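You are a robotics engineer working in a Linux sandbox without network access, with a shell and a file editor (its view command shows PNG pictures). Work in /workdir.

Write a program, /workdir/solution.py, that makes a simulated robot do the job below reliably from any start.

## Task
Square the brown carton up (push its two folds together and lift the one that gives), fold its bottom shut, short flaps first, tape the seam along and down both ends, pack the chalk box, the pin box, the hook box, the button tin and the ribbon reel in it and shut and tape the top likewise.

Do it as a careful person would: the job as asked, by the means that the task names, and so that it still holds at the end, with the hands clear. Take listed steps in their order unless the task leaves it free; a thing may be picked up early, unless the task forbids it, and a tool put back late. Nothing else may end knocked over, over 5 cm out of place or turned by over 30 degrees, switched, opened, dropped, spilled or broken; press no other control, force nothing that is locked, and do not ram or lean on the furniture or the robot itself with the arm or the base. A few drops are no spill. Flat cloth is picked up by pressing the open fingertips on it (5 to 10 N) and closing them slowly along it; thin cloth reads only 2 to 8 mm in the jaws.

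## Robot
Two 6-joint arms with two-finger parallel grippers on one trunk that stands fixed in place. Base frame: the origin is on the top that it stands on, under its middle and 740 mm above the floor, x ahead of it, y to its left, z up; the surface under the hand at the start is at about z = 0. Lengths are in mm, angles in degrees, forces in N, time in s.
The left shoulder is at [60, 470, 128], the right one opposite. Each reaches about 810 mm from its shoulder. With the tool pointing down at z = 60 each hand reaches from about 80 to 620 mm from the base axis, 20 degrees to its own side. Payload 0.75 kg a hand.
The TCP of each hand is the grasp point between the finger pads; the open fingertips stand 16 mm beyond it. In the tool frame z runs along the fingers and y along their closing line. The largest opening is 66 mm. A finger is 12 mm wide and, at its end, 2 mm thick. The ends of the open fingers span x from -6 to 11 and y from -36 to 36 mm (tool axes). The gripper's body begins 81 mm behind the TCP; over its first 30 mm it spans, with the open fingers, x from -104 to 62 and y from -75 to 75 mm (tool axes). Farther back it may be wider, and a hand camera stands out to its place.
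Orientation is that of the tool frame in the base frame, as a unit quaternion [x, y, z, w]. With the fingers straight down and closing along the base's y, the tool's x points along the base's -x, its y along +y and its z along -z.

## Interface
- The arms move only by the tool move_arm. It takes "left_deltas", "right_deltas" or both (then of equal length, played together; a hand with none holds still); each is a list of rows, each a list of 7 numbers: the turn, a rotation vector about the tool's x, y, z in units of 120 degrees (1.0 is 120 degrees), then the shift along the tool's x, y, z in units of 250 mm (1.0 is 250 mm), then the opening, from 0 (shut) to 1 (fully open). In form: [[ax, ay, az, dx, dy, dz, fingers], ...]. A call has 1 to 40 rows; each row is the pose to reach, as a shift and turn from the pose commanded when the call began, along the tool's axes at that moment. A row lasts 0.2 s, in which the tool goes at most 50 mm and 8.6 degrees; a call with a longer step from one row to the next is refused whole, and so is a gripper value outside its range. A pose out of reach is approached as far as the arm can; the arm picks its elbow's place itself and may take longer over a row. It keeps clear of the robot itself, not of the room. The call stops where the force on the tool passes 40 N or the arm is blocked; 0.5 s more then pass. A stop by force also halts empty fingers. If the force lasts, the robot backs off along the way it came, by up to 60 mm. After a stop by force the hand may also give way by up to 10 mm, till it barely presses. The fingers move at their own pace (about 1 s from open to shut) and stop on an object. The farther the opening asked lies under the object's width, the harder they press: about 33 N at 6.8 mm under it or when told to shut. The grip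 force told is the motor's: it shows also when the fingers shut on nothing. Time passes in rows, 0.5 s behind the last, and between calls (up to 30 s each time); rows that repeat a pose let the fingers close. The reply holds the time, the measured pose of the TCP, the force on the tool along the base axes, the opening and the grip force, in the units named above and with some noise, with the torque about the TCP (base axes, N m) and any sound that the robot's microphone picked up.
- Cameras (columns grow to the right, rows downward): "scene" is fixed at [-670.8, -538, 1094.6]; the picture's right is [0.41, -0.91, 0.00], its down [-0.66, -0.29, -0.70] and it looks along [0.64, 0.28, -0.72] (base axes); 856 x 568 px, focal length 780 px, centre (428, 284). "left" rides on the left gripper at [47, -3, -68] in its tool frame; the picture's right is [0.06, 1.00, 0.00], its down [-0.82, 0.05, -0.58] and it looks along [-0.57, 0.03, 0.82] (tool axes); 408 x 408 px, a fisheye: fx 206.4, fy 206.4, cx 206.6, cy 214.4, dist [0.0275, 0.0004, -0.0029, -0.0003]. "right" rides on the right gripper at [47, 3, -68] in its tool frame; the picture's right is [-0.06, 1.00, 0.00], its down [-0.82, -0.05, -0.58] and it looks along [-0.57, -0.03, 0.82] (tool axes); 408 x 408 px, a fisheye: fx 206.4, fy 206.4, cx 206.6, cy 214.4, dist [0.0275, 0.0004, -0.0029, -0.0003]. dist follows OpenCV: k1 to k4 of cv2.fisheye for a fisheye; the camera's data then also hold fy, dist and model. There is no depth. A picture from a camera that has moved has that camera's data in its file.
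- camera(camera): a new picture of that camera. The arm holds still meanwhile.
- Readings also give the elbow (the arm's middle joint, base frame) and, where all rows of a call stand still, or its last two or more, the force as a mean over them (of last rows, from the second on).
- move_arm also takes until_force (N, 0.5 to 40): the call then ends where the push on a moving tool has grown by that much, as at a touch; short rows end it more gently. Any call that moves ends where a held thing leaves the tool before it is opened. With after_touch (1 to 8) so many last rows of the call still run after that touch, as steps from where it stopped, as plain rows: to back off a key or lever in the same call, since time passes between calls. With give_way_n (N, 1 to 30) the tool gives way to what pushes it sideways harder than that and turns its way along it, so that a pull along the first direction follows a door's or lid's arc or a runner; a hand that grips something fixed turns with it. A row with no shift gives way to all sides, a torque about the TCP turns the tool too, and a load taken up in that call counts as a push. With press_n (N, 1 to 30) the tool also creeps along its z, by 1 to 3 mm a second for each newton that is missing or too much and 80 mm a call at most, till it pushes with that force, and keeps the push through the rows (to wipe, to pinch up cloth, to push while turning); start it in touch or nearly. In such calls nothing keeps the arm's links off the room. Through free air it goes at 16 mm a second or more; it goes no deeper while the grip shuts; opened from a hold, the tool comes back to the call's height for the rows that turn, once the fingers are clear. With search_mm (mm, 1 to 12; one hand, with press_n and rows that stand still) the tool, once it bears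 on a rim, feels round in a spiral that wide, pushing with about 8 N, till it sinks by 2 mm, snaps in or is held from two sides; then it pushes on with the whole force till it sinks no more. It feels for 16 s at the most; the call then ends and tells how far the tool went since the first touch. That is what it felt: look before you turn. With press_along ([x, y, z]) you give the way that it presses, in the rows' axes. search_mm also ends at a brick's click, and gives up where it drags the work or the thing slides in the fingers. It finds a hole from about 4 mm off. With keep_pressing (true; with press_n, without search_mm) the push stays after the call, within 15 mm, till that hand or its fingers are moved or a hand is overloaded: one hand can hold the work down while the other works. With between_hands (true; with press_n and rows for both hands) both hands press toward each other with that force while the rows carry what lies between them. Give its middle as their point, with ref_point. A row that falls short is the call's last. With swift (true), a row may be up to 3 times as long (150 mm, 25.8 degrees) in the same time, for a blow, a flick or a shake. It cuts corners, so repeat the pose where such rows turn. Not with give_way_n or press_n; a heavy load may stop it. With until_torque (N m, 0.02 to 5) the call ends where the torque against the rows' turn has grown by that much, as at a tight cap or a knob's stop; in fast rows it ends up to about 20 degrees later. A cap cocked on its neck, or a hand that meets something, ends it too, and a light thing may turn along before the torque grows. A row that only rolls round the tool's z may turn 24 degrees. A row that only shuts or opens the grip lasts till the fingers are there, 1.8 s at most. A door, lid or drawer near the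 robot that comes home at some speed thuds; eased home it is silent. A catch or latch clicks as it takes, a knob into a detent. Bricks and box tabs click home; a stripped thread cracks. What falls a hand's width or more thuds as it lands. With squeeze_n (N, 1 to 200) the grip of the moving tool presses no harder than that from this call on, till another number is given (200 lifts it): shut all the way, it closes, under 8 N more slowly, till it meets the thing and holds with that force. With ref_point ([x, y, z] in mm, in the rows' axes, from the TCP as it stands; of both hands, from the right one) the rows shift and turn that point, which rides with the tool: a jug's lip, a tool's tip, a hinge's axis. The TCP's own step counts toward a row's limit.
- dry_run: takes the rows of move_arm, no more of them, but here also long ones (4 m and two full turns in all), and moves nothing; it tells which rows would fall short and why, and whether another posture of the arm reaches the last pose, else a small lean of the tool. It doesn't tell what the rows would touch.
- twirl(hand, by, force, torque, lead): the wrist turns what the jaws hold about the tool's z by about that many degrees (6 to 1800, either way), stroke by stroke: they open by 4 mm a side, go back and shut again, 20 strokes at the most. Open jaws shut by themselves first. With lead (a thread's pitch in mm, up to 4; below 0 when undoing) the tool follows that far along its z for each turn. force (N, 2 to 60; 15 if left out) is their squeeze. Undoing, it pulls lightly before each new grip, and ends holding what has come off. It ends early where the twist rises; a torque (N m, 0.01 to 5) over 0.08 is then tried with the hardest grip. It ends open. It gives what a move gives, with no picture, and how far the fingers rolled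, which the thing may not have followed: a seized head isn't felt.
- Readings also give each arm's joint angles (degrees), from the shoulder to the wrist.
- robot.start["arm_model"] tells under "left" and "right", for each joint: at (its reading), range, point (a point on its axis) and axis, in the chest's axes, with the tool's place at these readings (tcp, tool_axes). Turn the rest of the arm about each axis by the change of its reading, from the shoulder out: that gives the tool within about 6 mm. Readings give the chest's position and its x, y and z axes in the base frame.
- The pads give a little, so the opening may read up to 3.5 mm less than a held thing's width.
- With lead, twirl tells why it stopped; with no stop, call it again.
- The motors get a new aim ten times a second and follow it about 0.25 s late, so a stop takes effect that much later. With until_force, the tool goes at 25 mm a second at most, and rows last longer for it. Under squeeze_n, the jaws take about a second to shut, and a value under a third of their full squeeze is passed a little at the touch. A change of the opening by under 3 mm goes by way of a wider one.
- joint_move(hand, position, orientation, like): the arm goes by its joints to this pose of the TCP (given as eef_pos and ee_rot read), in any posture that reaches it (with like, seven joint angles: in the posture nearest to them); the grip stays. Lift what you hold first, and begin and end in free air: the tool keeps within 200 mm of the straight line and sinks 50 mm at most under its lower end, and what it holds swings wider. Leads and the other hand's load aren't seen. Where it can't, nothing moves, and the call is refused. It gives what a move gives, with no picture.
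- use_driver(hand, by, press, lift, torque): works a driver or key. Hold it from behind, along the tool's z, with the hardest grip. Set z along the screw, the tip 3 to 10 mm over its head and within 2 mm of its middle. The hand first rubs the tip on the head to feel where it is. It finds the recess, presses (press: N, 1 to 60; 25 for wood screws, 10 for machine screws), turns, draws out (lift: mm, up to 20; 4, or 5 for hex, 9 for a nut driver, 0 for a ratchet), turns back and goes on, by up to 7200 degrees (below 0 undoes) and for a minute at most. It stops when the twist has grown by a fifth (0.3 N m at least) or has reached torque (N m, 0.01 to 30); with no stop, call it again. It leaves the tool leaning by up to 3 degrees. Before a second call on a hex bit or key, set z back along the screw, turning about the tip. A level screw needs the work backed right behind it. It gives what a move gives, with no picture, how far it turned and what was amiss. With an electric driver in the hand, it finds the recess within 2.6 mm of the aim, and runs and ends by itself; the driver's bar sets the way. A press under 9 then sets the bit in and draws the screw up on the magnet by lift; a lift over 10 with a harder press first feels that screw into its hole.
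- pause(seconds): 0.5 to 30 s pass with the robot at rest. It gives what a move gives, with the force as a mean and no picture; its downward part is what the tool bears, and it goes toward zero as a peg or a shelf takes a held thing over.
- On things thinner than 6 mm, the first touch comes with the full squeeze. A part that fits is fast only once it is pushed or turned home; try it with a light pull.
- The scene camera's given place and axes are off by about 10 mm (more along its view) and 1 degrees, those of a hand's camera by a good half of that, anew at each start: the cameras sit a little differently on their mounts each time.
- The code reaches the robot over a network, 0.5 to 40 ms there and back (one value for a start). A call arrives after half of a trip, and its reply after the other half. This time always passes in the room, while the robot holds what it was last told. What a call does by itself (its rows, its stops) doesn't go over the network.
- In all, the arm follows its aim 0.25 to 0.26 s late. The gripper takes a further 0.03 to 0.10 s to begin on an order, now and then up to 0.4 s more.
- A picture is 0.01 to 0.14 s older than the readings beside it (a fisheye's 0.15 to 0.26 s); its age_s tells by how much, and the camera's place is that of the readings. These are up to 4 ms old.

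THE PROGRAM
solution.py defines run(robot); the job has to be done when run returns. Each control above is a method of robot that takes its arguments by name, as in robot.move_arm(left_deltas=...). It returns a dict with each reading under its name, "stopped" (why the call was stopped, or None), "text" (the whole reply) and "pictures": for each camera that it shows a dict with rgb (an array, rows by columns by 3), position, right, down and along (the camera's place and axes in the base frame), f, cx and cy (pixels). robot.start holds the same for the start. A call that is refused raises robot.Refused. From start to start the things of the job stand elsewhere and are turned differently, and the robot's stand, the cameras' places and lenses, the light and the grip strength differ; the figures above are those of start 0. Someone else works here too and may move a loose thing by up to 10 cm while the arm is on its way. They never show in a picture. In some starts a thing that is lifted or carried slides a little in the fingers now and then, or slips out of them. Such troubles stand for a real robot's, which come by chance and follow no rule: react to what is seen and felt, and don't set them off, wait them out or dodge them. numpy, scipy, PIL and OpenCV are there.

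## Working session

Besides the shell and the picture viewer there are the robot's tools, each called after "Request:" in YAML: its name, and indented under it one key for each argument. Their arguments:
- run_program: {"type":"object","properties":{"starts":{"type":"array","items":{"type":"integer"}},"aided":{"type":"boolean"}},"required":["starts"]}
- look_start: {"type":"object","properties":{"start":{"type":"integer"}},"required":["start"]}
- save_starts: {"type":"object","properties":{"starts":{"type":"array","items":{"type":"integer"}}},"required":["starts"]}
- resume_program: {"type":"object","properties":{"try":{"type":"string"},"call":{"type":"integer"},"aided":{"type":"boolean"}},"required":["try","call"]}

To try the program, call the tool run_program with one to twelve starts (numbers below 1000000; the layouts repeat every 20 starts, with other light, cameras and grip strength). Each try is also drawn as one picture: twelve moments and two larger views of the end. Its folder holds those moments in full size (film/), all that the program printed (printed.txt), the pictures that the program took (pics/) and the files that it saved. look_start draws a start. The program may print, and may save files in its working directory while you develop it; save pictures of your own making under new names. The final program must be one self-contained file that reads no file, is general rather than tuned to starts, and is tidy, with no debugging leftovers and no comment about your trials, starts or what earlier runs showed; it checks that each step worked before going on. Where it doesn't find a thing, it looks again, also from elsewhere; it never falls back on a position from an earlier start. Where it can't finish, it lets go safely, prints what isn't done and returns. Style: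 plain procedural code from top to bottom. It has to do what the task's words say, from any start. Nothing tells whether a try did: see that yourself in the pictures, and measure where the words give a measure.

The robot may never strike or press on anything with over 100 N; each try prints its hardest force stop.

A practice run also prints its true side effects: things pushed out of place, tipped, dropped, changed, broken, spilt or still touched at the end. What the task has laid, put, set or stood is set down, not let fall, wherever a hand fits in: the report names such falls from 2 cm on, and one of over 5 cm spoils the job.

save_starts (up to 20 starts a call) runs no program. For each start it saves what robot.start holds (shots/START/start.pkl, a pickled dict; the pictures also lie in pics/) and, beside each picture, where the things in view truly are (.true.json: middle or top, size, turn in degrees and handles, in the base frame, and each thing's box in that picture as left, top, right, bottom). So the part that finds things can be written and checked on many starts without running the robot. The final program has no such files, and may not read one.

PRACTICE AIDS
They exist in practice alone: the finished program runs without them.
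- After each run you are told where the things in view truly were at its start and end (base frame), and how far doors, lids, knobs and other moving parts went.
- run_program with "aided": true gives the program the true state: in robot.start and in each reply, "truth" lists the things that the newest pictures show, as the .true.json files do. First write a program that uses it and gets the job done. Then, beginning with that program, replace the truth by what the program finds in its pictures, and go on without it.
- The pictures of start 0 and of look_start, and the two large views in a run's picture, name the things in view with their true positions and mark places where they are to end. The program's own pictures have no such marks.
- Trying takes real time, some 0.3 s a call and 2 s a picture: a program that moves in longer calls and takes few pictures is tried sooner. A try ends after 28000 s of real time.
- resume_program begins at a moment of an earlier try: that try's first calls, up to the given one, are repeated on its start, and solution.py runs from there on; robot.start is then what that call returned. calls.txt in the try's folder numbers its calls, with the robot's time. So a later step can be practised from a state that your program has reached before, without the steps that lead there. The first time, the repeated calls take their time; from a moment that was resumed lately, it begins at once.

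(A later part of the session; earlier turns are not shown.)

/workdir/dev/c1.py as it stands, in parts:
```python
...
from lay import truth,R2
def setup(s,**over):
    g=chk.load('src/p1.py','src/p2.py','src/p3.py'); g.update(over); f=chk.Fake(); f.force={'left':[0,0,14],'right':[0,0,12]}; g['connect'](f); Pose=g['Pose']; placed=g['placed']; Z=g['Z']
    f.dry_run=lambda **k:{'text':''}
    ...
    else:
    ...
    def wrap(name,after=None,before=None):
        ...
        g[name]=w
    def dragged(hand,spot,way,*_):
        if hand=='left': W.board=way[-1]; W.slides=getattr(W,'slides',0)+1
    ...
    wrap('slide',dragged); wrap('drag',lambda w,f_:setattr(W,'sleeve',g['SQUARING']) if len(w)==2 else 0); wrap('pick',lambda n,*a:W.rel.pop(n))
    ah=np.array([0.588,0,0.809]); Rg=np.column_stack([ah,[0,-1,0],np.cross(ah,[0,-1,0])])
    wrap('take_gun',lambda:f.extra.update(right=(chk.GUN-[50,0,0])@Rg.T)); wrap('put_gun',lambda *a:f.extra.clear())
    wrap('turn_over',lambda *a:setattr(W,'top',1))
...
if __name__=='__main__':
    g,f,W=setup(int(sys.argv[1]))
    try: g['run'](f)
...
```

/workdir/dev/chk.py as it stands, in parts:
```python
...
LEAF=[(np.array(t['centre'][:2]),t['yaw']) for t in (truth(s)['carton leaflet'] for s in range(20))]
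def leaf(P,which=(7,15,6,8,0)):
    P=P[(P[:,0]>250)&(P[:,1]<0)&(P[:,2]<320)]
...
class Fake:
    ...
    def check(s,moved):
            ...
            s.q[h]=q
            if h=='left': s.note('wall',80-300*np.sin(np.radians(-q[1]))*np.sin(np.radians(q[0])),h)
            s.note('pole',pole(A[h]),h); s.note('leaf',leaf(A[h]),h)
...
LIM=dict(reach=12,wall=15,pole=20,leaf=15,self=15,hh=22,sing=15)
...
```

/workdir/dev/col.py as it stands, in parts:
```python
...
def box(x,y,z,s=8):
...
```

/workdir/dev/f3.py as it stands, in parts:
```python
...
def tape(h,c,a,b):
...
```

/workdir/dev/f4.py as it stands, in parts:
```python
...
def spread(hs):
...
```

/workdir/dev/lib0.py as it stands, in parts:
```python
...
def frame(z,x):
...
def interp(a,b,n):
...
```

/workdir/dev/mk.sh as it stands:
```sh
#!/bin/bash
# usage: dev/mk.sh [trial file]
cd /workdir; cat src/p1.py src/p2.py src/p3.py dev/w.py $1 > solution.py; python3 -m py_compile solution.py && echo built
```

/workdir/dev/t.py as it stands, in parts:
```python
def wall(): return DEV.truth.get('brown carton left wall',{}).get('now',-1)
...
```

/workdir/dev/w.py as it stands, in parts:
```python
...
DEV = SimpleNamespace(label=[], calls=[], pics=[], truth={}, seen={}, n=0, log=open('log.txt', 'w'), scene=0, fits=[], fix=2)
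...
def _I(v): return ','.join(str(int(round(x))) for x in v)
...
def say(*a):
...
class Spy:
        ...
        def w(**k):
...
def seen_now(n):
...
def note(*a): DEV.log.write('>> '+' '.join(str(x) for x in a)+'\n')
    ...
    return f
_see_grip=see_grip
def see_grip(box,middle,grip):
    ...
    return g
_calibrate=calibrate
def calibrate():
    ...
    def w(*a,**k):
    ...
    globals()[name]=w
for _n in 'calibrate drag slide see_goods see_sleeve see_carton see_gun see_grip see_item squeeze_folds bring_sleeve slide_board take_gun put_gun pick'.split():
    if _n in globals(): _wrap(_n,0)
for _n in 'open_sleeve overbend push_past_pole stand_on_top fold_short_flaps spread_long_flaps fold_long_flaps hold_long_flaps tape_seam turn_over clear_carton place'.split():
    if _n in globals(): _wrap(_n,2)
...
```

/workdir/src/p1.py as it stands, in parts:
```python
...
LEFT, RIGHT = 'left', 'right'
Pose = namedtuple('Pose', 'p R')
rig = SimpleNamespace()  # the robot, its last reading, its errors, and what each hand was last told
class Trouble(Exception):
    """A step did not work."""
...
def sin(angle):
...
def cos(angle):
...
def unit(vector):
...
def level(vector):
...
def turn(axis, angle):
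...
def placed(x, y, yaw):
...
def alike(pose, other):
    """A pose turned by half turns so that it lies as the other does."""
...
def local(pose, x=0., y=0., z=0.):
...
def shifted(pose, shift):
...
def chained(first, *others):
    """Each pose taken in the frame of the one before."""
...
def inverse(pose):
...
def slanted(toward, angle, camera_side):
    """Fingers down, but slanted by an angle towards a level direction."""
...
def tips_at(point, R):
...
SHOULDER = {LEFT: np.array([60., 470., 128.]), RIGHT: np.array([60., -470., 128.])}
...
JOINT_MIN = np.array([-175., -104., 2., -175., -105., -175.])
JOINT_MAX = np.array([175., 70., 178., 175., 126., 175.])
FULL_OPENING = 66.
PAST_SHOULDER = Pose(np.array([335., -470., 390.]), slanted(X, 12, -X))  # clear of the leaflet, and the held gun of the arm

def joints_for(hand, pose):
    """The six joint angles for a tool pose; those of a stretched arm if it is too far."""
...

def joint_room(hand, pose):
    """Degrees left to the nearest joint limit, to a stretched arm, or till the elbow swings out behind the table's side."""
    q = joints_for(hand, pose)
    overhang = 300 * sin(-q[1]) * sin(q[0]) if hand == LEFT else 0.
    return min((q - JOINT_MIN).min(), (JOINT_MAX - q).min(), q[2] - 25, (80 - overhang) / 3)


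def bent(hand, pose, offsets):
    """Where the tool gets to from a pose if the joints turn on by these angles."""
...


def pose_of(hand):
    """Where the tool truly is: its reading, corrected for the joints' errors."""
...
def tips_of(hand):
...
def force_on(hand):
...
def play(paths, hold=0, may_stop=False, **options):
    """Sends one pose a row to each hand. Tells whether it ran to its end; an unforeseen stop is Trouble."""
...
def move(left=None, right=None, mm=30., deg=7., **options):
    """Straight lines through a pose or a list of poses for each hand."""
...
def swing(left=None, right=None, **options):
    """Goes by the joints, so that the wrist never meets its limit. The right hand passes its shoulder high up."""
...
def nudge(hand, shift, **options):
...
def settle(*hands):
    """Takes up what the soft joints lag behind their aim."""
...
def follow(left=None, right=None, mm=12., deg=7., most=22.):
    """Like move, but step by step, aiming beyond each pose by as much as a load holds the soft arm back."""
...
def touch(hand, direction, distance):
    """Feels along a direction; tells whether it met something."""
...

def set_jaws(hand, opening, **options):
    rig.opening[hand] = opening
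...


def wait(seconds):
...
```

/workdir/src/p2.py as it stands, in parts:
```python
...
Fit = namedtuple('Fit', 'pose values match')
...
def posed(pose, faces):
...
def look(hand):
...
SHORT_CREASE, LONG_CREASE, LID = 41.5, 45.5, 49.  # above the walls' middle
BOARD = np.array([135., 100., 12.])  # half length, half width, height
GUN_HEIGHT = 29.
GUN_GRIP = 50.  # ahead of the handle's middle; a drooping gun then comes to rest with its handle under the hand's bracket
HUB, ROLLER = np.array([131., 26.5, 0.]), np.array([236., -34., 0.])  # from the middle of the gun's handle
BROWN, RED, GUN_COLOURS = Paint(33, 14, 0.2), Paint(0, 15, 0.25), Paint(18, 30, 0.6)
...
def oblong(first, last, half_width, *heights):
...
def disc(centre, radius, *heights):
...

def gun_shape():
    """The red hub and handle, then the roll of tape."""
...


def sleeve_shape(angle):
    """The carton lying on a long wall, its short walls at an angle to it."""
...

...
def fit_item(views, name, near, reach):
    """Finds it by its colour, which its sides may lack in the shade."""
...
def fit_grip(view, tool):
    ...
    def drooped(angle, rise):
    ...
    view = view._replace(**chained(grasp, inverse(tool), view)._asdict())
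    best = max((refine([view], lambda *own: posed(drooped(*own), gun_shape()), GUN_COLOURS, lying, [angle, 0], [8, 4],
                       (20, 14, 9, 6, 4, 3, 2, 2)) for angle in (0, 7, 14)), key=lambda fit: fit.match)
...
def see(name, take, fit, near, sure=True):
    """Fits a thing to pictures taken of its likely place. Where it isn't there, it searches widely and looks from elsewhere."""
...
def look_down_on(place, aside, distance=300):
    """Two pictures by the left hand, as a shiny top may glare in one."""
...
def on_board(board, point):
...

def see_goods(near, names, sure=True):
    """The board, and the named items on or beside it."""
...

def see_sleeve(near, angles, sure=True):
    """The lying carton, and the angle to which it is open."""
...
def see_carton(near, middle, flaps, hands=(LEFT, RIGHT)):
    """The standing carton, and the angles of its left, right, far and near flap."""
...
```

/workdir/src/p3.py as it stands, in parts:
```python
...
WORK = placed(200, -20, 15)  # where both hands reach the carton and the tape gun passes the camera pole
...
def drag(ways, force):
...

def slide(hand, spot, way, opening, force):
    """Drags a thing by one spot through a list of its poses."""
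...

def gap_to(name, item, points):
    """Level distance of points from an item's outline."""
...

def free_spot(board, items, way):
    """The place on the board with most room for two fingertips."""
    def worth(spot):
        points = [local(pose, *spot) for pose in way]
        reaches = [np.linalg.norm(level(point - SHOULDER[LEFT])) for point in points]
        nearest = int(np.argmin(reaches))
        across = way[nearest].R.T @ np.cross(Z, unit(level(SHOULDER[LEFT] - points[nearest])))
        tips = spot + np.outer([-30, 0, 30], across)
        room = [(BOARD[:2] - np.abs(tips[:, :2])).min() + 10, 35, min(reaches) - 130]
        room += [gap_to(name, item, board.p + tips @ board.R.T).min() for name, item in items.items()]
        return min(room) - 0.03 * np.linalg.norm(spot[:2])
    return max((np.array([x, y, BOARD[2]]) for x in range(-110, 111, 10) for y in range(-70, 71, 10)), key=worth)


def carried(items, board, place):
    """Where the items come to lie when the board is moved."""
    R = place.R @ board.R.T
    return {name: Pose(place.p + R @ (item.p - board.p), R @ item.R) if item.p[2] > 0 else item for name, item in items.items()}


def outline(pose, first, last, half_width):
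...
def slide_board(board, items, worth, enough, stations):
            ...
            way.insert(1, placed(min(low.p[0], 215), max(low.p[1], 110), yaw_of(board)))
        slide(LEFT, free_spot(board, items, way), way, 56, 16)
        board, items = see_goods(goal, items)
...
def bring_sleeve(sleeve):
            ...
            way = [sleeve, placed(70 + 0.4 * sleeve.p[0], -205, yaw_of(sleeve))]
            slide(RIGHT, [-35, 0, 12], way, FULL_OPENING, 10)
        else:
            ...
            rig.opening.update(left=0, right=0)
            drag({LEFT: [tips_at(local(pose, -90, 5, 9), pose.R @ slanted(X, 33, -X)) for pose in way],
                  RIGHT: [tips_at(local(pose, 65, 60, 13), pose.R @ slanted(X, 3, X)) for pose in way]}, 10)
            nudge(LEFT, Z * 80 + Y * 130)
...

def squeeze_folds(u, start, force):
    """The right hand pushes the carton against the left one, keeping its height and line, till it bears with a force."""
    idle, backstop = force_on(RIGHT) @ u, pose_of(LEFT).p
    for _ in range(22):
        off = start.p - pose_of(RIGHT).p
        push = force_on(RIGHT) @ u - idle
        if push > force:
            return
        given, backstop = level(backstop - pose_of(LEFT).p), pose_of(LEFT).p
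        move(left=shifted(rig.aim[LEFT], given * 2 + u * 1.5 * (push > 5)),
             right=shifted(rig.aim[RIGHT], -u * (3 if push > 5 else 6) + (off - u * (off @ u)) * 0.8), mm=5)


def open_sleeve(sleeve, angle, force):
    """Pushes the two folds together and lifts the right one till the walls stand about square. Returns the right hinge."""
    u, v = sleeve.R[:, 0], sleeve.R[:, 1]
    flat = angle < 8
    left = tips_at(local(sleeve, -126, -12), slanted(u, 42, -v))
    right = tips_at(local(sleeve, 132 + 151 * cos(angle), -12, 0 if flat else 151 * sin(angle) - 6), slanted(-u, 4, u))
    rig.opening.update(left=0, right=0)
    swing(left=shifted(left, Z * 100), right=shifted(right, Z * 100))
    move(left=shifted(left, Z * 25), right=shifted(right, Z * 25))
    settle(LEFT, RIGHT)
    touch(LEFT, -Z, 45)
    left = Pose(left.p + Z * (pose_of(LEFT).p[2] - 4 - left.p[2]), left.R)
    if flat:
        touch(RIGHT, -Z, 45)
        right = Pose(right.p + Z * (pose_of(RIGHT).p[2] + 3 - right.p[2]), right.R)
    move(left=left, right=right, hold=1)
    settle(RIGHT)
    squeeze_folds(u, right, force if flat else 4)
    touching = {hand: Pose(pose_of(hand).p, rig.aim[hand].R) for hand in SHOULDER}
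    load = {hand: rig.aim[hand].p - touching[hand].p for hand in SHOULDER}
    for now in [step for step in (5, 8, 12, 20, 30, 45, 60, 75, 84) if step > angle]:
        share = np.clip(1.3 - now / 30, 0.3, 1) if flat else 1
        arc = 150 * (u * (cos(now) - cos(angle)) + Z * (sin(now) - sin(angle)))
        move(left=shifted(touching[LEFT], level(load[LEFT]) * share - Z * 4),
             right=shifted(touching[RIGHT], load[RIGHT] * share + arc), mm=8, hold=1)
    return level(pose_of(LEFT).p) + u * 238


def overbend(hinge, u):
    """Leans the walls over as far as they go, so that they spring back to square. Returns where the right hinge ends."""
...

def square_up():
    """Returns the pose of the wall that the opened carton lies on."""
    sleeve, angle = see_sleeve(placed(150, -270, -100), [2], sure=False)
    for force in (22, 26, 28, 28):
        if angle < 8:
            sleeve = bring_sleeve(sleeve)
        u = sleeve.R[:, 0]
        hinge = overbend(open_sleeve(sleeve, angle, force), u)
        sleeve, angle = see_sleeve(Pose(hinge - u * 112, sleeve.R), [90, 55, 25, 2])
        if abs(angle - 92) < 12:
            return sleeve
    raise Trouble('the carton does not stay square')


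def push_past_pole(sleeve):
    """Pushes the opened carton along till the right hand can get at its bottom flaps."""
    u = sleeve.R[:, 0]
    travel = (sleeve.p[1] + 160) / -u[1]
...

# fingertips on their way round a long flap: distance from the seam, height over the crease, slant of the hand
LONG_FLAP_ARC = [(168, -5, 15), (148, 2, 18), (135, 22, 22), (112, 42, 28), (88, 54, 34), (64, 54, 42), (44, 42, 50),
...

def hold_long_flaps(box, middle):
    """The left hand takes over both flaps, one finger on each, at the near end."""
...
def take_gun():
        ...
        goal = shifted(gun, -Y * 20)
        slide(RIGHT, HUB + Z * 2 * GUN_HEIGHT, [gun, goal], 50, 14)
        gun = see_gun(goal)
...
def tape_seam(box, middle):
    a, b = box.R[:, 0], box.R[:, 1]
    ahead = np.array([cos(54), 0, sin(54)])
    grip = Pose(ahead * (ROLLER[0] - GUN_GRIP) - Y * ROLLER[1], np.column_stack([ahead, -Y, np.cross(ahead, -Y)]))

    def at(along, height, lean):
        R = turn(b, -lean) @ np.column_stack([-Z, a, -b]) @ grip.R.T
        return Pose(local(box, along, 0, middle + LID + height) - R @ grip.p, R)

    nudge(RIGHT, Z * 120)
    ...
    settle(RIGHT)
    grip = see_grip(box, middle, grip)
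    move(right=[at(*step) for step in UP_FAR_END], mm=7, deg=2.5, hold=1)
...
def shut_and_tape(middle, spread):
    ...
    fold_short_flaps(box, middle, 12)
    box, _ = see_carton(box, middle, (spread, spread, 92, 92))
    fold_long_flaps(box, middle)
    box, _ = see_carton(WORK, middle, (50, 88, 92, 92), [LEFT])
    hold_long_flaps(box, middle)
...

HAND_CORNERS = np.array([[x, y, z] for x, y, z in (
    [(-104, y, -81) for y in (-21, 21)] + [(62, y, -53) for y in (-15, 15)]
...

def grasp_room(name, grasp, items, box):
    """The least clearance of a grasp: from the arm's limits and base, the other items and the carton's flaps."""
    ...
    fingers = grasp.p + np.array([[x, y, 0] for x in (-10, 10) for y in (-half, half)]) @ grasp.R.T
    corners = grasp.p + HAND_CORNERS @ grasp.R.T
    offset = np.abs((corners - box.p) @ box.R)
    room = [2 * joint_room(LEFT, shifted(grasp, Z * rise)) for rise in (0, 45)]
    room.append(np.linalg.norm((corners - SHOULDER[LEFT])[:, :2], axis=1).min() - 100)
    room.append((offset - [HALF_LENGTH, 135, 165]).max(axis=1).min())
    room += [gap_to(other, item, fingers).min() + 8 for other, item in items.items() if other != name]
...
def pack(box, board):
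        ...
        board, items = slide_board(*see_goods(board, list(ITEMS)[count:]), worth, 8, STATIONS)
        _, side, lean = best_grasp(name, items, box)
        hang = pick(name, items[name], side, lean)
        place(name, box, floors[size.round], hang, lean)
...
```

View /tmp/s.png

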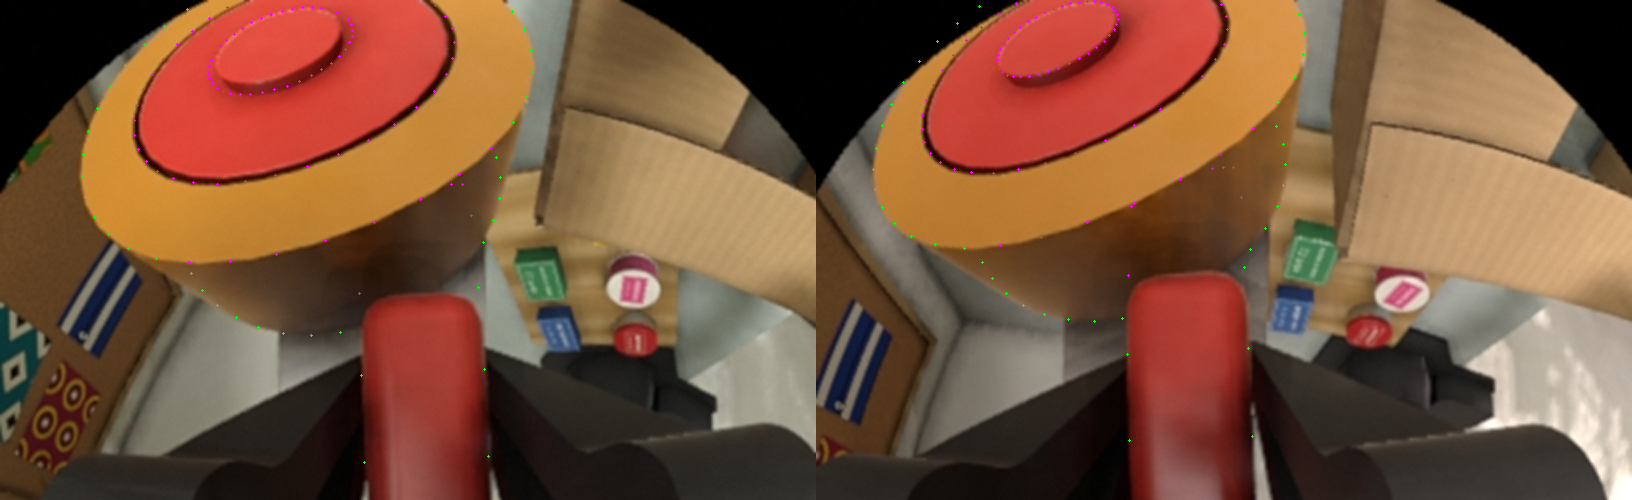

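```bash
cd /workdir
python3 - <<'E'
def sub(s,a,b,new):
    i=s.index(a); j=s.index(b,i); return s[:i]+new+s[j:]
s=open('src/p1.py').read()
s=sub(s,"def joint_room(","def bent(",'''def joint_room(hand, pose):
    """Degrees left to the nearest joint limit, to a stretched arm, or till the left upper arm leans back to the wall."""
    q = joints_for(hand, pose)
    return min((q - JOINT_MIN).min(), (JOINT_MAX - q).min(), q[2] - 25, q[1] + 18 if hand == LEFT else np.inf)


''')
s=s.replace('''def set_jaws(''','''def press_down(hand, force):
    """Lowers a hand that is at most a little above something till it bears on it; tells whether it does."""
    for _ in range(8):
        missing = force - force_on(hand)[2]
        if missing < 1:
            return True
        nudge(hand, -Z * np.clip(missing * 0.6, 3, 7), mm=7)
    return False


def set_jaws(''')
open('src/p1.py','w').write(s)

s=open('src/p2.py').read()
s=sub(s,"def gun_shape(","def sleeve_shape(",'''def gun_shape(neck=70):
    """The red hub and handle, then the roll of tape."""
    return disc(HUB, 37.3, 54.3) + oblong(-60, neck, 11, 20, 38) + disc(HUB, 53.5, 4, 54)


''')
s=s.replace("posed(drooped(*own), gun_shape())","posed(drooped(*own), gun_shape(100))")
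s=sub(s,"def see_goods(","def see_sleeve(",'''def item_fitter(name, board):
    def fit(views, place, reach, swivel=0):
        item = fit_item(views, name, Pose(level(place.p) + Z * BOARD[2], place.R), reach)
        return item if on_board(board, item.pose.p) else fit_item(views, name, shifted(item.pose, -Z * BOARD[2]), 20)
    return fit


def see_item(name, near, board):
    return see(name, lambda place, aside: look_down_on(place, aside, 220), item_fitter(name, board), near)[0].pose


def see_goods(near, names, sure=True):
    """The board, and the named items on or beside it."""
    found, views = see('board', look_down_on, fit_board, near, sure)
    board, items = alike(found.pose, near), {}
    for name in names:
        found = item_fitter(name, board)(views, board, 240)
        items[name] = found.pose if found.match > 0.5 else see_item(name, found.pose if found.match > 0.3 else board, board)
    return board, items


''')
s+='''

def see_grip():
    """The held gun's pose in the tool's frame."""
    for _ in range(2):
        found = fit_grip(look(RIGHT), pose_of(RIGHT))
        if found.match > 0.45:
            return found.pose
        nudge(RIGHT, Z * 15, hold=2)
    raise Trouble('the tape gun is not in the hand')
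'''
open('src/p2.py','w').write(s)

s=open('src/p3.py').read()
s=sub(s,"def slide(","def gap_to(",'''def fingers_on(hand, pose, spot, side):
    """Fingertips on a spot of a thing with the camera towards one of its sides; they slant where that helps the arm."""
    point, side = local(pose, *spot), pose.R @ side
    inward = level(SHOULDER[hand] - point)
    slant = np.interp(np.linalg.norm(inward), [170, 300, 500, 600], [22, 0, 0, -18]) * (side @ unit(inward))
    return tips_at(point, slanted(side, slant, side))


def slide(hand, spot, side, way, opening, force):
    """Drags a thing by one spot through a list of its poses."""
    rig.opening[hand] = opening
    drag({hand: [fingers_on(hand, pose, spot, side) for pose in way]}, force)


def towards_shoulder(hand, pose, spot):
    return pose.R.T @ unit(level(SHOULDER[hand] - local(pose, *spot)))


''')
s=sub(s,"def free_spot(","def carried(",'''def free_spot(board, items, way):
    """A place on the board with room for two fingertips, from which a pull does not turn it; and the camera's side."""
    side = Y * np.sign(board.R[:, 1] @ (Y - X))
    travel = board.R.T @ (way[-1].p - board.p)

    def worth(spot):
        tips = spot + np.outer([-32, 32], X)
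        room = [(BOARD[:2] - np.abs(tips[:, :2])).min() + 10, 24]
        room += [gap_to(name, item, board.p + tips @ board.R.T).min() for name, item in items.items()]
        return min(room) - 0.001 * abs(np.cross(spot, travel)[2]) - 0.01 * np.linalg.norm(spot[:2])

    def arm_room(spot):
        poses = [fingers_on(LEFT, pose, spot, side) for pose in way]
        return min(0, *[min(2 * joint_room(LEFT, pose) - 6, base_room(LEFT, pose)) for pose in poses])

    spots = sorted((np.array([x, y, BOARD[2]]) for x in range(-100, 101, 10) for y in range(-70, 71, 5)), key=worth)
    return max(spots[-100:], key=lambda spot: worth(spot) + arm_room(spot)), side


''')
s=s.replace("slide(LEFT, free_spot(board, items, way), way, 56, 16)","slide(LEFT, *free_spot(board, items, way), way, 62, 18)")
s=s.replace("slide(RIGHT, [-35, 0, 12], way, FULL_OPENING, 10)","spot = [-35, 0, 12]\n            slide(RIGHT, spot, towards_shoulder(RIGHT, sleeve, spot), way, FULL_OPENING, 10)")
s=s.replace("        slide(RIGHT, HUB + Z * 2 * GUN_HEIGHT, [gun, goal], 50, 14)","        spot = HUB + Z * 54\n        slide(RIGHT, spot, towards_shoulder(RIGHT, gun, spot), [gun, goal], 50, 14)")
i=s.index("HAND_CORNERS = "); j=s.index("def grasp_room("); s=s[:i]+s[j:]
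s=s.replace("    room.append(np.linalg.norm((corners - SHOULDER[LEFT])[:, :2], axis=1).min() - 100)\n","    room.append(base_room(LEFT, grasp) + 12)\n")
s=s.replace("corners = grasp.p + HAND_CORNERS @ grasp.R.T\n    offset = np.abs((corners - box.p) @ box.R)","offset = np.abs((grasp.p + HAND_CORNERS @ grasp.R.T - box.p) @ box.R)")

s=sub(s,"def squeeze_folds(","def overbend(",'''def squeeze_folds(u, start, force):
    """The right hand pushes the carton against the left one, keeping its height and line, till it bears with a force."""
    backstop = pose_of(LEFT).p
    for _ in range(24):
        off = start.p - pose_of(RIGHT).p
        push = force_on(RIGHT) @ u
        if push > force:
            return True
        given, backstop = level(backstop - pose_of(LEFT).p), pose_of(LEFT).p
        move(left=shifted(rig.aim[LEFT], given * 2 + u * 1.5 * (push > 5)),
             right=shifted(rig.aim[RIGHT], -u * (3 if push > 5 else 6) + (off - u * (off @ u)) * 0.8), mm=5)
    return False


def lift_fold(force):
    """Lifts the right fold round the left one, keeping up the squeeze, till it gives; else lays it down again."""
    span, way_back = np.linalg.norm(tips_of(RIGHT) - tips_of(LEFT)), []
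    for _ in range(16):
        line = tips_of(RIGHT) - tips_of(LEFT)
        if np.linalg.norm(line) < span - 7:
            return True
        along = unit(line)
        way_back.insert(0, Pose(pose_of(RIGHT).p - along * 6, rig.aim[RIGHT].R))
        nudge(RIGHT, unit(Z - along * along[2]) * 12 - along * np.clip(force - force_on(RIGHT) @ along, -4, 4) * 0.7, mm=7)
    move(right=way_back, mm=15)
    return False


def open_sleeve(sleeve, angle, height):
    """Pushes the two folds together and lifts the right one till the walls stand about square. Returns the right hinge.

    A flat carton gives most readily where the right fingertip meets it at the height of the crease."""
    u, v = sleeve.R[:, 0], sleeve.R[:, 1]
    flat = angle < 8
    left = tips_at(local(sleeve, -126, -12), slanted(u, 42, -v))
    right = tips_at(local(sleeve, 132 + 151 * cos(angle), -12, 0 if flat else 151 * sin(angle) - 3), slanted(-u, 4, u))
    rig.opening.update(left=0, right=0)
    swing(left=shifted(left, Z * 100), right=shifted(right, Z * 100))
    move(left=shifted(left, Z * 25), right=shifted(right, Z * 25))
    settle(LEFT, RIGHT)
    touch(LEFT, -Z, 45)
    left = Pose(left.p + Z * (pose_of(LEFT).p[2] - 4 - left.p[2]), left.R)
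    if flat:
        touch(RIGHT, -Z, 45)
        right = Pose(right.p + Z * (pose_of(RIGHT).p[2] + height - right.p[2]), right.R)
    move(left=left, right=right, hold=1)
    settle(RIGHT)
    squeezed = squeeze_folds(u, right, 23 if flat else 5)
    fold = Pose(pose_of(RIGHT).p - level(pose_of(LEFT).p), right.R)
    if not squeezed or flat and not lift_fold(26):
        move(**{hand: [Pose(pose_of(hand).p + u * away + Z * rise, rig.aim[hand].R) for rise in (3, 100)]
                for hand, away in ((LEFT, -6), (RIGHT, 6))}, mm=20)
        return None
    backstop, reached = level(pose_of(LEFT).p), np.degrees(np.arcsin(min(1, tips_of(RIGHT)[2] / 150)))
    left = Pose(backstop + Z * left.p[2] + u * 6, left.R)
    for now in [step for step in (20, 30, 45, 60, 75) if step > reached + 5] + [84]:
        arc = 150 * (u * (cos(now) - cos(angle)) + Z * (sin(now) - sin(angle)))
        move(left=left, right=shifted(fold, backstop + arc - u * 6), mm=8, hold=1)
    return level(pose_of(LEFT).p) + u * 238


''')
s=sub(s,"def square_up(","def push_past_pole(",'''def square_up():
    """Returns the pose of the wall that the opened carton lies on."""
    sleeve, angle = see_sleeve(placed(150, -270, -100), [2], sure=False)
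    for height in (7.5, 5, 9, 7, 3):
        if angle < 8:
            sleeve = bring_sleeve(sleeve)
        u = sleeve.R[:, 0]
        hinge = open_sleeve(sleeve, angle, height)
        if hinge is not None:
            sleeve = Pose(overbend(hinge, u) - u * 112, sleeve.R)
        sleeve, angle = see_sleeve(sleeve, [2, 25, 55] if hinge is None else [90, 55, 25, 2])
        if abs(angle - 92) < 12:
            return sleeve
    raise Trouble('the carton does not stay square')


''')

s=sub(s,"# fingertips on their way round a long flap","def hold_long_flaps(",'''def bring_to_work(box, middle, spread):
    """Both hands pinch the spread long flaps and slide the carton to the work place. The left hand keeps its hold."""
    def at(side, back, place=box):
        out, angle = place.R[:, 1] * side, -spread[0 if side > 0 else 1]
        return Pose(local(place, 0, 77 * side, middle + LONG_CREASE) + (Z * cos(angle) + out * sin(angle)) * (54 + back),
                    slanted(-out, angle, place.R[:, 0]))

    rig.opening.update(left=50, right=50)
    swing_both(at, 75)
    move(**on_both_sides(at, [45]))
    settle(LEFT, RIGHT)
    move(**on_both_sides(at, [0]), mm=15)
    settle(LEFT, RIGHT)
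    rig.opening.update(left=0, right=0)
    play({hand: [rig.aim[hand]] for hand in SHOULDER}, hold=5, squeeze_n=200)
    follow(left=[at(1, 0, WORK)] * 3, right=[at(-1, 0, WORK)] * 3, deg=3)
    let_go_of_flap(RIGHT)
    nudge(LEFT, -Z * 6)


def let_go_of_flap(hand):
    set_jaws(hand, 40)
    nudge(hand, rig.aim[hand].R[:, 2] * -70)


# fingertips on their way round a long flap: distance from the seam, height over the crease, slant of the hand
LONG_FLAP_ARC = [(168, -5, 15), (148, 2, 18), (135, 22, 22), (112, 42, 28), (88, 54, 34), (64, 54, 42), (44, 42, 50),
                 (34, 24, 56), (32, 10, 56), (32, -2, 56)]


def fold_long_flaps(middle):
    """One after the other, while the other hand holds the carton. The right hand stays on its flap."""
    def at(side, across, height, slant):
        out = WORK.R[:, 1] * side
        R = slanted(-out, min(slant, 33) if side > 0 else slant, out)
        return tips_at(local(WORK, 10, across * side, middle + LONG_CREASE + height), R)

    for hand, side in ((RIGHT, -1), (LEFT, 1)):
        if hand == LEFT:
            let_go_of_flap(LEFT)
        rig.opening[hand] = 56
        swing(**{hand: at(side, 175, 110, 15)})
        move(**{hand: at(side, *LONG_FLAP_ARC[0])})
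        settle(hand)
        move(**{hand: [at(side, *step) for step in LONG_FLAP_ARC]}, mm=8, deg=3, hold=1)
        press_down(hand, 14 if hand == RIGHT else 6)
    wait(5)
    move(left=[at(1, *step) for step in LONG_FLAP_ARC[-2:-6:-1] + [(88, 80, 34)]], mm=15)


''')
s=s.replace('''    ahead = np.array([cos(54), 0, sin(54)])
    grip = Pose(ahead * (ROLLER[0] - GUN_GRIP) - Y * ROLLER[1], np.column_stack([ahead, -Y, np.cross(ahead, -Y)]))

    def at(along, height, lean):
        R = turn(b, -lean) @ np.column_stack([-Z, a, -b]) @ grip.R.T
        return Pose(local(box, along, 0, middle + LID + height) - R @ grip.p, R)
''','''    grip = see_grip()

    def at(along, height, lean):
        roller = Pose(local(box, along, 0, middle + LID + height), turn(b, -lean) @ np.column_stack([-Z, a, -b]))
        return chained(roller, inverse(Pose(local(grip, *ROLLER), grip.R)))
''')
s=s.replace("grip = see_grip(box, middle, grip)","grip = see_grip()")
s=s.replace('''    box, _ = see_carton(box, middle, (spread, spread, 92, 92))
    fold_long_flaps(box, middle)
''','''    box, flaps = see_carton(box, middle, (spread, spread, 92, 92))
    bring_to_work(box, middle, flaps)
    fold_long_flaps(middle)
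''')
s=s.replace('''        _, side, lean = best_grasp(name, items, box)
''','''        items[name] = see_item(name, items[name], board)
        _, side, lean = best_grasp(name, items, box)
''')
open('src/p3.py','w').write(s)

s=open('src/p2.py').read()
s=s.replace("np.array([236., -34., 0.])","np.array([236., -34., GUN_HEIGHT])")
open('src/p2.py','w').write(s)
s=open('src/p1.py').read()
s=s.replace('''def bent(''','''def base_room(hand, pose):
    """How much nearer to the arm's own base the hand may come."""
    return np.linalg.norm((pose.p + HAND_CORNERS @ pose.R.T - SHOULDER[hand])[:, :2], axis=1).min() - 112


def bent(''')
s=s.replace('''FULL_OPENING = 66.
''','''HAND_CORNERS = np.array([(-104, y, -81) for y in (-21, 21)] + [(62, y, -53) for y in (-15, 15)]
                        + [(x, y, z) for x in (-18, 18) for y in (-75, 75) for z in (-81, -111)], float)
FULL_OPENING = 66.
''')
open('src/p1.py','w').write(s)

s=open('dev/w.py').read()
s=sub(s,"_see_grip=see_grip","_calibrate=calibrate",'''_fit_grip=fit_grip
def fit_grip(view,tool):
    f=_fit_grip(view,tool)
    try:
        G=chained(tool,f.pose); t=seen_now(1)['red tape gun']
        say(f'  {DEV.n} grip m{f.match:.2f} val',_I(f.values),'roller',_I(local(f.pose,*ROLLER)),'err',_I(local(G,94,17,29)-t['centre']))
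    except Exception as x: note('no grip truth',repr(x))
    return f
''')
s=s.replace("see_item squeeze_folds","see_item squeeze_folds lift_fold").replace("fold_long_flaps hold","bring_to_work fold_long_flaps hold")
open('dev/w.py','w').write(s)
s=open('dev/c1.py').read()
s=s.replace("def dragged(hand,spot,way,*_)","def dragged(hand,spot,side,way,*_)")
s=s.replace("ah=np.array([0.588,0,0.809])","k=np.radians(DROOP); ah=np.array([np.cos(k),0,np.sin(k)])")
s=s.replace("    wrap('take_gun'","    g['fit_grip']=lambda *a:Fit(Pose(Rg@[-50,0,-29],Rg),[],1)\n    wrap('take_gun'")
s=s.replace("-u*32))\n","-u*32)); return True\n    g['lift_fold']=lambda f:g['nudge']('right',Z*40) or True\n    g['press_down']=lambda h,f:g['nudge'](h,-Z*5)\n")
s=s.replace("def setup(s,","def setup(s,DROOP=38,").replace("setup(int(sys.argv[1]))","setup(*map(int,sys.argv[1:]))").replace("spread_long_flaps fold_long","spread_long_flaps bring_to_work fold_long")
open('dev/c1.py','w').write(s)
s=open('dev/chk.py').read()
s=s.replace("s.note('wall',80-300*np.sin(np.radians(-q[1]))*np.sin(np.radians(q[0])),h)","s.note('wall',104-300*np.sin(np.radians(-q[1]))*np.sin(np.radians(q[0]))-45*np.cos(np.radians(q[0])),h)")
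open('dev/chk.py','w').write(s)
E
export OMP_NUM_THREADS=1 OPENBLAS_NUM_THREADS=1; (python3 dev/c1.py 5 > /tmp/c5 2>&1 &  python3 dev/c1.py 0 54 > /tmp/c0 2>&1; wait); cat /tmp/c5; echo; cat /tmp/c0
```

```text
calibrate q6 8 l#5[340, 235, 318]
see_goods 
drag pole 0 l#52[82, -113, 42]; hh 3 l#51[163, -56, 126]
see_sleeve q6 9 r#94[139, -112, 379]
 
open_sleeve 
overbend 
push_past_pole 
stand_on_top q6 4 r#101[-66, -173, 220]
see_carton 
spread_long_flaps 
fold_short_flaps 
bring_to_work wall 6 l#144[163, 117, 278]
fold_long_flaps wall 8 l#162[164, 114, 268]
hold_long_flaps 
see_gun 
take_gun 
tape_seam hh 10 l#191[116, -40, 193]
put_gun 
turn_over wall 11 l#223[173, 101, 199]; leaf -3 r#220[235, -103, 190]
see_carton^ wall 14 l#224[171, 96, 209]
spread_long_flaps^ 
see_goods^ 
drag^ 
pick:chalk box 
place:chalk box 
pick:button tin 
place:button tin 
pick:hook box 
place:hook box 
pick:ribbon reel 
place:ribbon reel reach 4 l#353[189, 0, 114]; q6 5 l#353[189, 0, 114]
pick:pin box 
place:pin box 
fold_short_flaps^ 
bring_to_work^ sing 11 l#413[170, 91, 126]; wall -40 l#402[156, 142, 185]; q7 -3 r#402[244, -182, 185]
fold_long_flaps^ q7 4 r#414[242, -179, 182]; sing 11 l#419[170, 91, 126]; wall -34 l#420[157, 139, 175]
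hold_long_flaps^ pole 18 l#431[116, -40, 95]
see_gun^ 
take_gun^ 
tape_seam^ pole 9 r#453[-15, -78, 182]; leaf 0 r#447[352, 21, 235]; hh 10 l#449[116, -40, 120]
clear_carton^ 
503 1004.7 4

calibrate q6 8 l#5[340, 235, 318]
see_goods reach 9 l#14[247, 29, 294]; wall 11 l#49[202, 305, 106]
drag wall 7 l#48[193, 315, 86]; hh 15 l#73[147, -93, 32]
see_sleeve q6 9 r#107[139, -112, 379]
 
open_sleeve 
overbend 
push_past_pole 
stand_on_top q6 4 r#114[-66, -173, 220]
see_carton 
spread_long_flaps 
fold_short_flaps 
bring_to_work wall 6 l#157[163, 117, 278]
fold_long_flaps wall 8 l#175[164, 114, 268]
hold_long_flaps 
see_gun 
take_gun 
tape_seam reach 3 r#202[304, 8, 365]; hh 10 l#204[116, -40, 193]
put_gun 
turn_over wall 11 l#236[173, 101, 199]; leaf -3 r#233[235, -103, 190]
see_carton^ wall 14 l#237[171, 96, 209]
spread_long_flaps^ 
see_goods^ reach 11 l#500[197, 15, 299]
pick:chalk box 
place:chalk box 
pick:button tin 
place:button tin 
drag^ wall 3 l#295[193, 315, 98]
pick:hook box q7 6 l#314[153, 313, 36]
place:hook box q7 9 l#318[166, 294, 101]
pick:ribbon reel 
place:ribbon reel 
pick:pin box q7 2 l#360[170, 215, 36]
place:pin box q7 4 l#364[185, 209, 108]
fold_short_flaps^ 
bring_to_work^ sing 11 l#410[170, 91, 126]; wall -40 l#399[156, 142, 185]; q7 -3 r#399[244, -182, 185]
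fold_long_flaps^ q7 4 r#411[242, -179, 182]; sing 11 l#416[170, 91, 126]; wall -34 l#417[157, 139, 175]
hold_long_flaps^ pole 18 l#428[116, -40, 95]
see_gun^ 
take_gun^ 
tape_seam^ pole 9 r#450[-15, -78, 182]; leaf 11 r#444[352, 21, 235]; hh 10 l#446[116, -40, 120]
clear_carton^ 
501 1034.9 4
```

```bash
cd /workdir && python3 - <<'E'
def sub(s,a,b,new):
    i=s.index(a); j=s.index(b,i); return s[:i]+new+s[j:]
s=open('src/p3.py').read()
s=sub(s,"def bring_to_work(","def let_go_of_flap(",'''def bring_to_work(box, middle, flaps):
    """Both hands pinch the spread long flaps and slide the carton to the work place. The left hand keeps its hold."""
    def at(side, place, angles, back=0):
        out, angle = place.R[:, 1] * side, -angles[0 if side > 0 else 1]
        R = slanted(-out, 20, place.R[:, 0])
        return Pose(local(place, 0, 77 * side, middle + LONG_CREASE) + (Z * cos(angle) + out * sin(angle)) * 54 - R[:, 2] * back, R)

    def both(*where):
        return {LEFT: [at(1, *where)], RIGHT: [at(-1, *where)]}

    rig.opening.update(left=56, right=56)
    swing(at(1, box, flaps, 75), at(-1, box, flaps, 75))
    move(**both(box, flaps, 48))
    settle(LEFT, RIGHT)
    move(**both(box, flaps), mm=15)
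    move(**both(box, (-20, -20)), mm=8, hold=1)
    settle(LEFT, RIGHT)
    rig.opening.update(left=0, right=0)
    play({hand: [rig.aim[hand]] for hand in SHOULDER}, hold=5, squeeze_n=200)
    follow(**{hand: way * 3 for hand, way in both(WORK, (-20, -20)).items()}, deg=3)
    let_go_of_flap(RIGHT)
    nudge(LEFT, -Z * 6)


''')
s=s.replace("tips_at(local(pose, -90, 5, 9), pose.R @ slanted(X, 33, -X))","tips_at(local(pose, -90, 5, 9), SQUARING.R @ slanted(X, 33, -X))")
open('src/p3.py','w').write(s)
E
cat > dev/c3.py <<'E'
"""checker over all layouts up to a step; prints the worst per step"""
import sys; sys.path.insert(0,'/workdir/dev')
import c1,chk
from multiprocessing import Pool
class Done(Exception): pass
def job(s):
    g,f,W=c1.setup(s)
    def stop(*a,**k): raise Done
    if len(sys.argv)>1 and sys.argv[1]!='-': g[sys.argv[1]]=stop
    try: g['run'](f)
    except Done: pass
    except Exception as e: print(s,repr(e),f.label)
    return s,f.W
A={}
for s,W in Pool(2).map(job,[int(x) for x in sys.argv[2:]] or range(20)):
    for l,w in W.items():
        for k,v in w.items():
            if v[0]<chk.LIM.get(k,10)-3: A.setdefault((l,k),[]).append((round(v[0]),s,v[1],v[2],v[3]))
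for (l,k),v in A.items():
    v.sort(); print(l,k,len(v),*[f'{a} L{s}{h}#{n}{p}' for a,s,h,n,p in v[:3 if v[0][0]!=v[-1][0] else 1]])
E
export OMP_NUM_THREADS=1 OPENBLAS_NUM_THREADS=1; time python3 dev/c3.py stand_on_top
```

```text
see_goods reach 1 9 L0l#14[247, 29, 294]
see_goods wall 2 0 L19l#44[186, 305, 106] 11 L0l#49[202, 305, 106]
drag wall 8 -5 L19l#43[177, 315, 87] 2 L7l#33[163, 299, 98] 3 L3l#38[163, 299, 98]
drag pole 1 13 L5l#54[90, -113, 17]
drag hh 3 7 L5l#56[90, -113, 22] 13 L17l#56[101, -111, 22] 17 L16l#60[236, -119, 32]
drag leaf 2 -45 L16r#40[278, -324, 23] 10 L17l#21[298, 7, 13]
real	1m18.926s
user	2m24.889s
sys	0m0.423s
```

```bash
cd /workdir && python3 - <<'E'
s=open('src/p3.py').read()
s=s.replace("tips_at(local(pose, 65, 60, 13), pose.R @ slanted(X, 3, X))","tips_at(local(pose, 65, 60, 13), SQUARING.R @ slanted(X, 3, X))")
s=s.replace("poses = [fingers_on(LEFT, pose, spot, side) for pose in way]","poses = [shifted(fingers_on(LEFT, pose, spot, side), Z * 70) for pose in way]")
open('src/p3.py','w').write(s)
s=open('dev/chk.py').read()
s=s.replace("def leaf(P,which=(7,15,6,8,0)):","WHICH=[7,15,6,8,0]\ndef leaf(P,which=WHICH):")
open('dev/chk.py','w').write(s)
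s=open('dev/c3.py').read()
s=s.replace("    g,f,W=c1.setup(s)\n","    g,f,W=c1.setup(s); chk.WHICH[:]=[s]\n")
open('dev/c3.py','w').write(s)
E
export OMP_NUM_THREADS=1 OPENBLAS_NUM_THREADS=1; time python3 dev/c3.py - 
```

```text
see_goods reach 1 9 L0l#14[247, 29, 294]
stand_on_top q6 20 4 L0r#112[-66, -173, 220]
tape_seam hh 20 10 L0l#203[116, -40, 193]
turn_over wall 20 11 L0l#235[173, 101, 199]
pick:hook box q7 3 5 L16l#317[139, 302, 36] 5 L19l#325[138, 302, 36] 6 L0l#313[153, 313, 36]
pick:pin box q7 5 2 L0l#359[170, 215, 36] 4 L16l#376[167, 234, 36] 4 L19l#384[167, 234, 36]
place:pin box q7 3 4 L0l#363[185, 209, 108] 7 L16l#380[180, 226, 104] 7 L19l#388[180, 226, 104]
tape_seam^ pole 20 9 L0r#450[-15, -78, 182]
tape_seam^ hh 20 10 L0l#446[116, -40, 120]
take_gun self 1 4 L4r#173[107, -640, 29]
put_gun self 1 4 L4r#446[107, -640, 45]
take_gun^ self 1 4 L4r#416[107, -640, 29]
drag pole 1 13 L5l#54[90, -113, 17]
place:ribbon reel reach 6 4 L5l#352[189, 0, 114]
place:ribbon reel q6 6 5 L5l#352[189, 0, 114]
turn_over leaf 1 -3 L7r#216[235, -103, 190]
tape_seam^ leaf 1 0 L15r#430[352, 21, 235]
drag hh 1 18 L16l#60[236, -119, 32]
see_goods^ reach 1 8 L18l#494[265, 57, 300]
real	5m13.859s
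user	9m37.310s
sys	0m0.491s
```

```bash
cd /workdir && dev/mk.sh
```

```text
built
```

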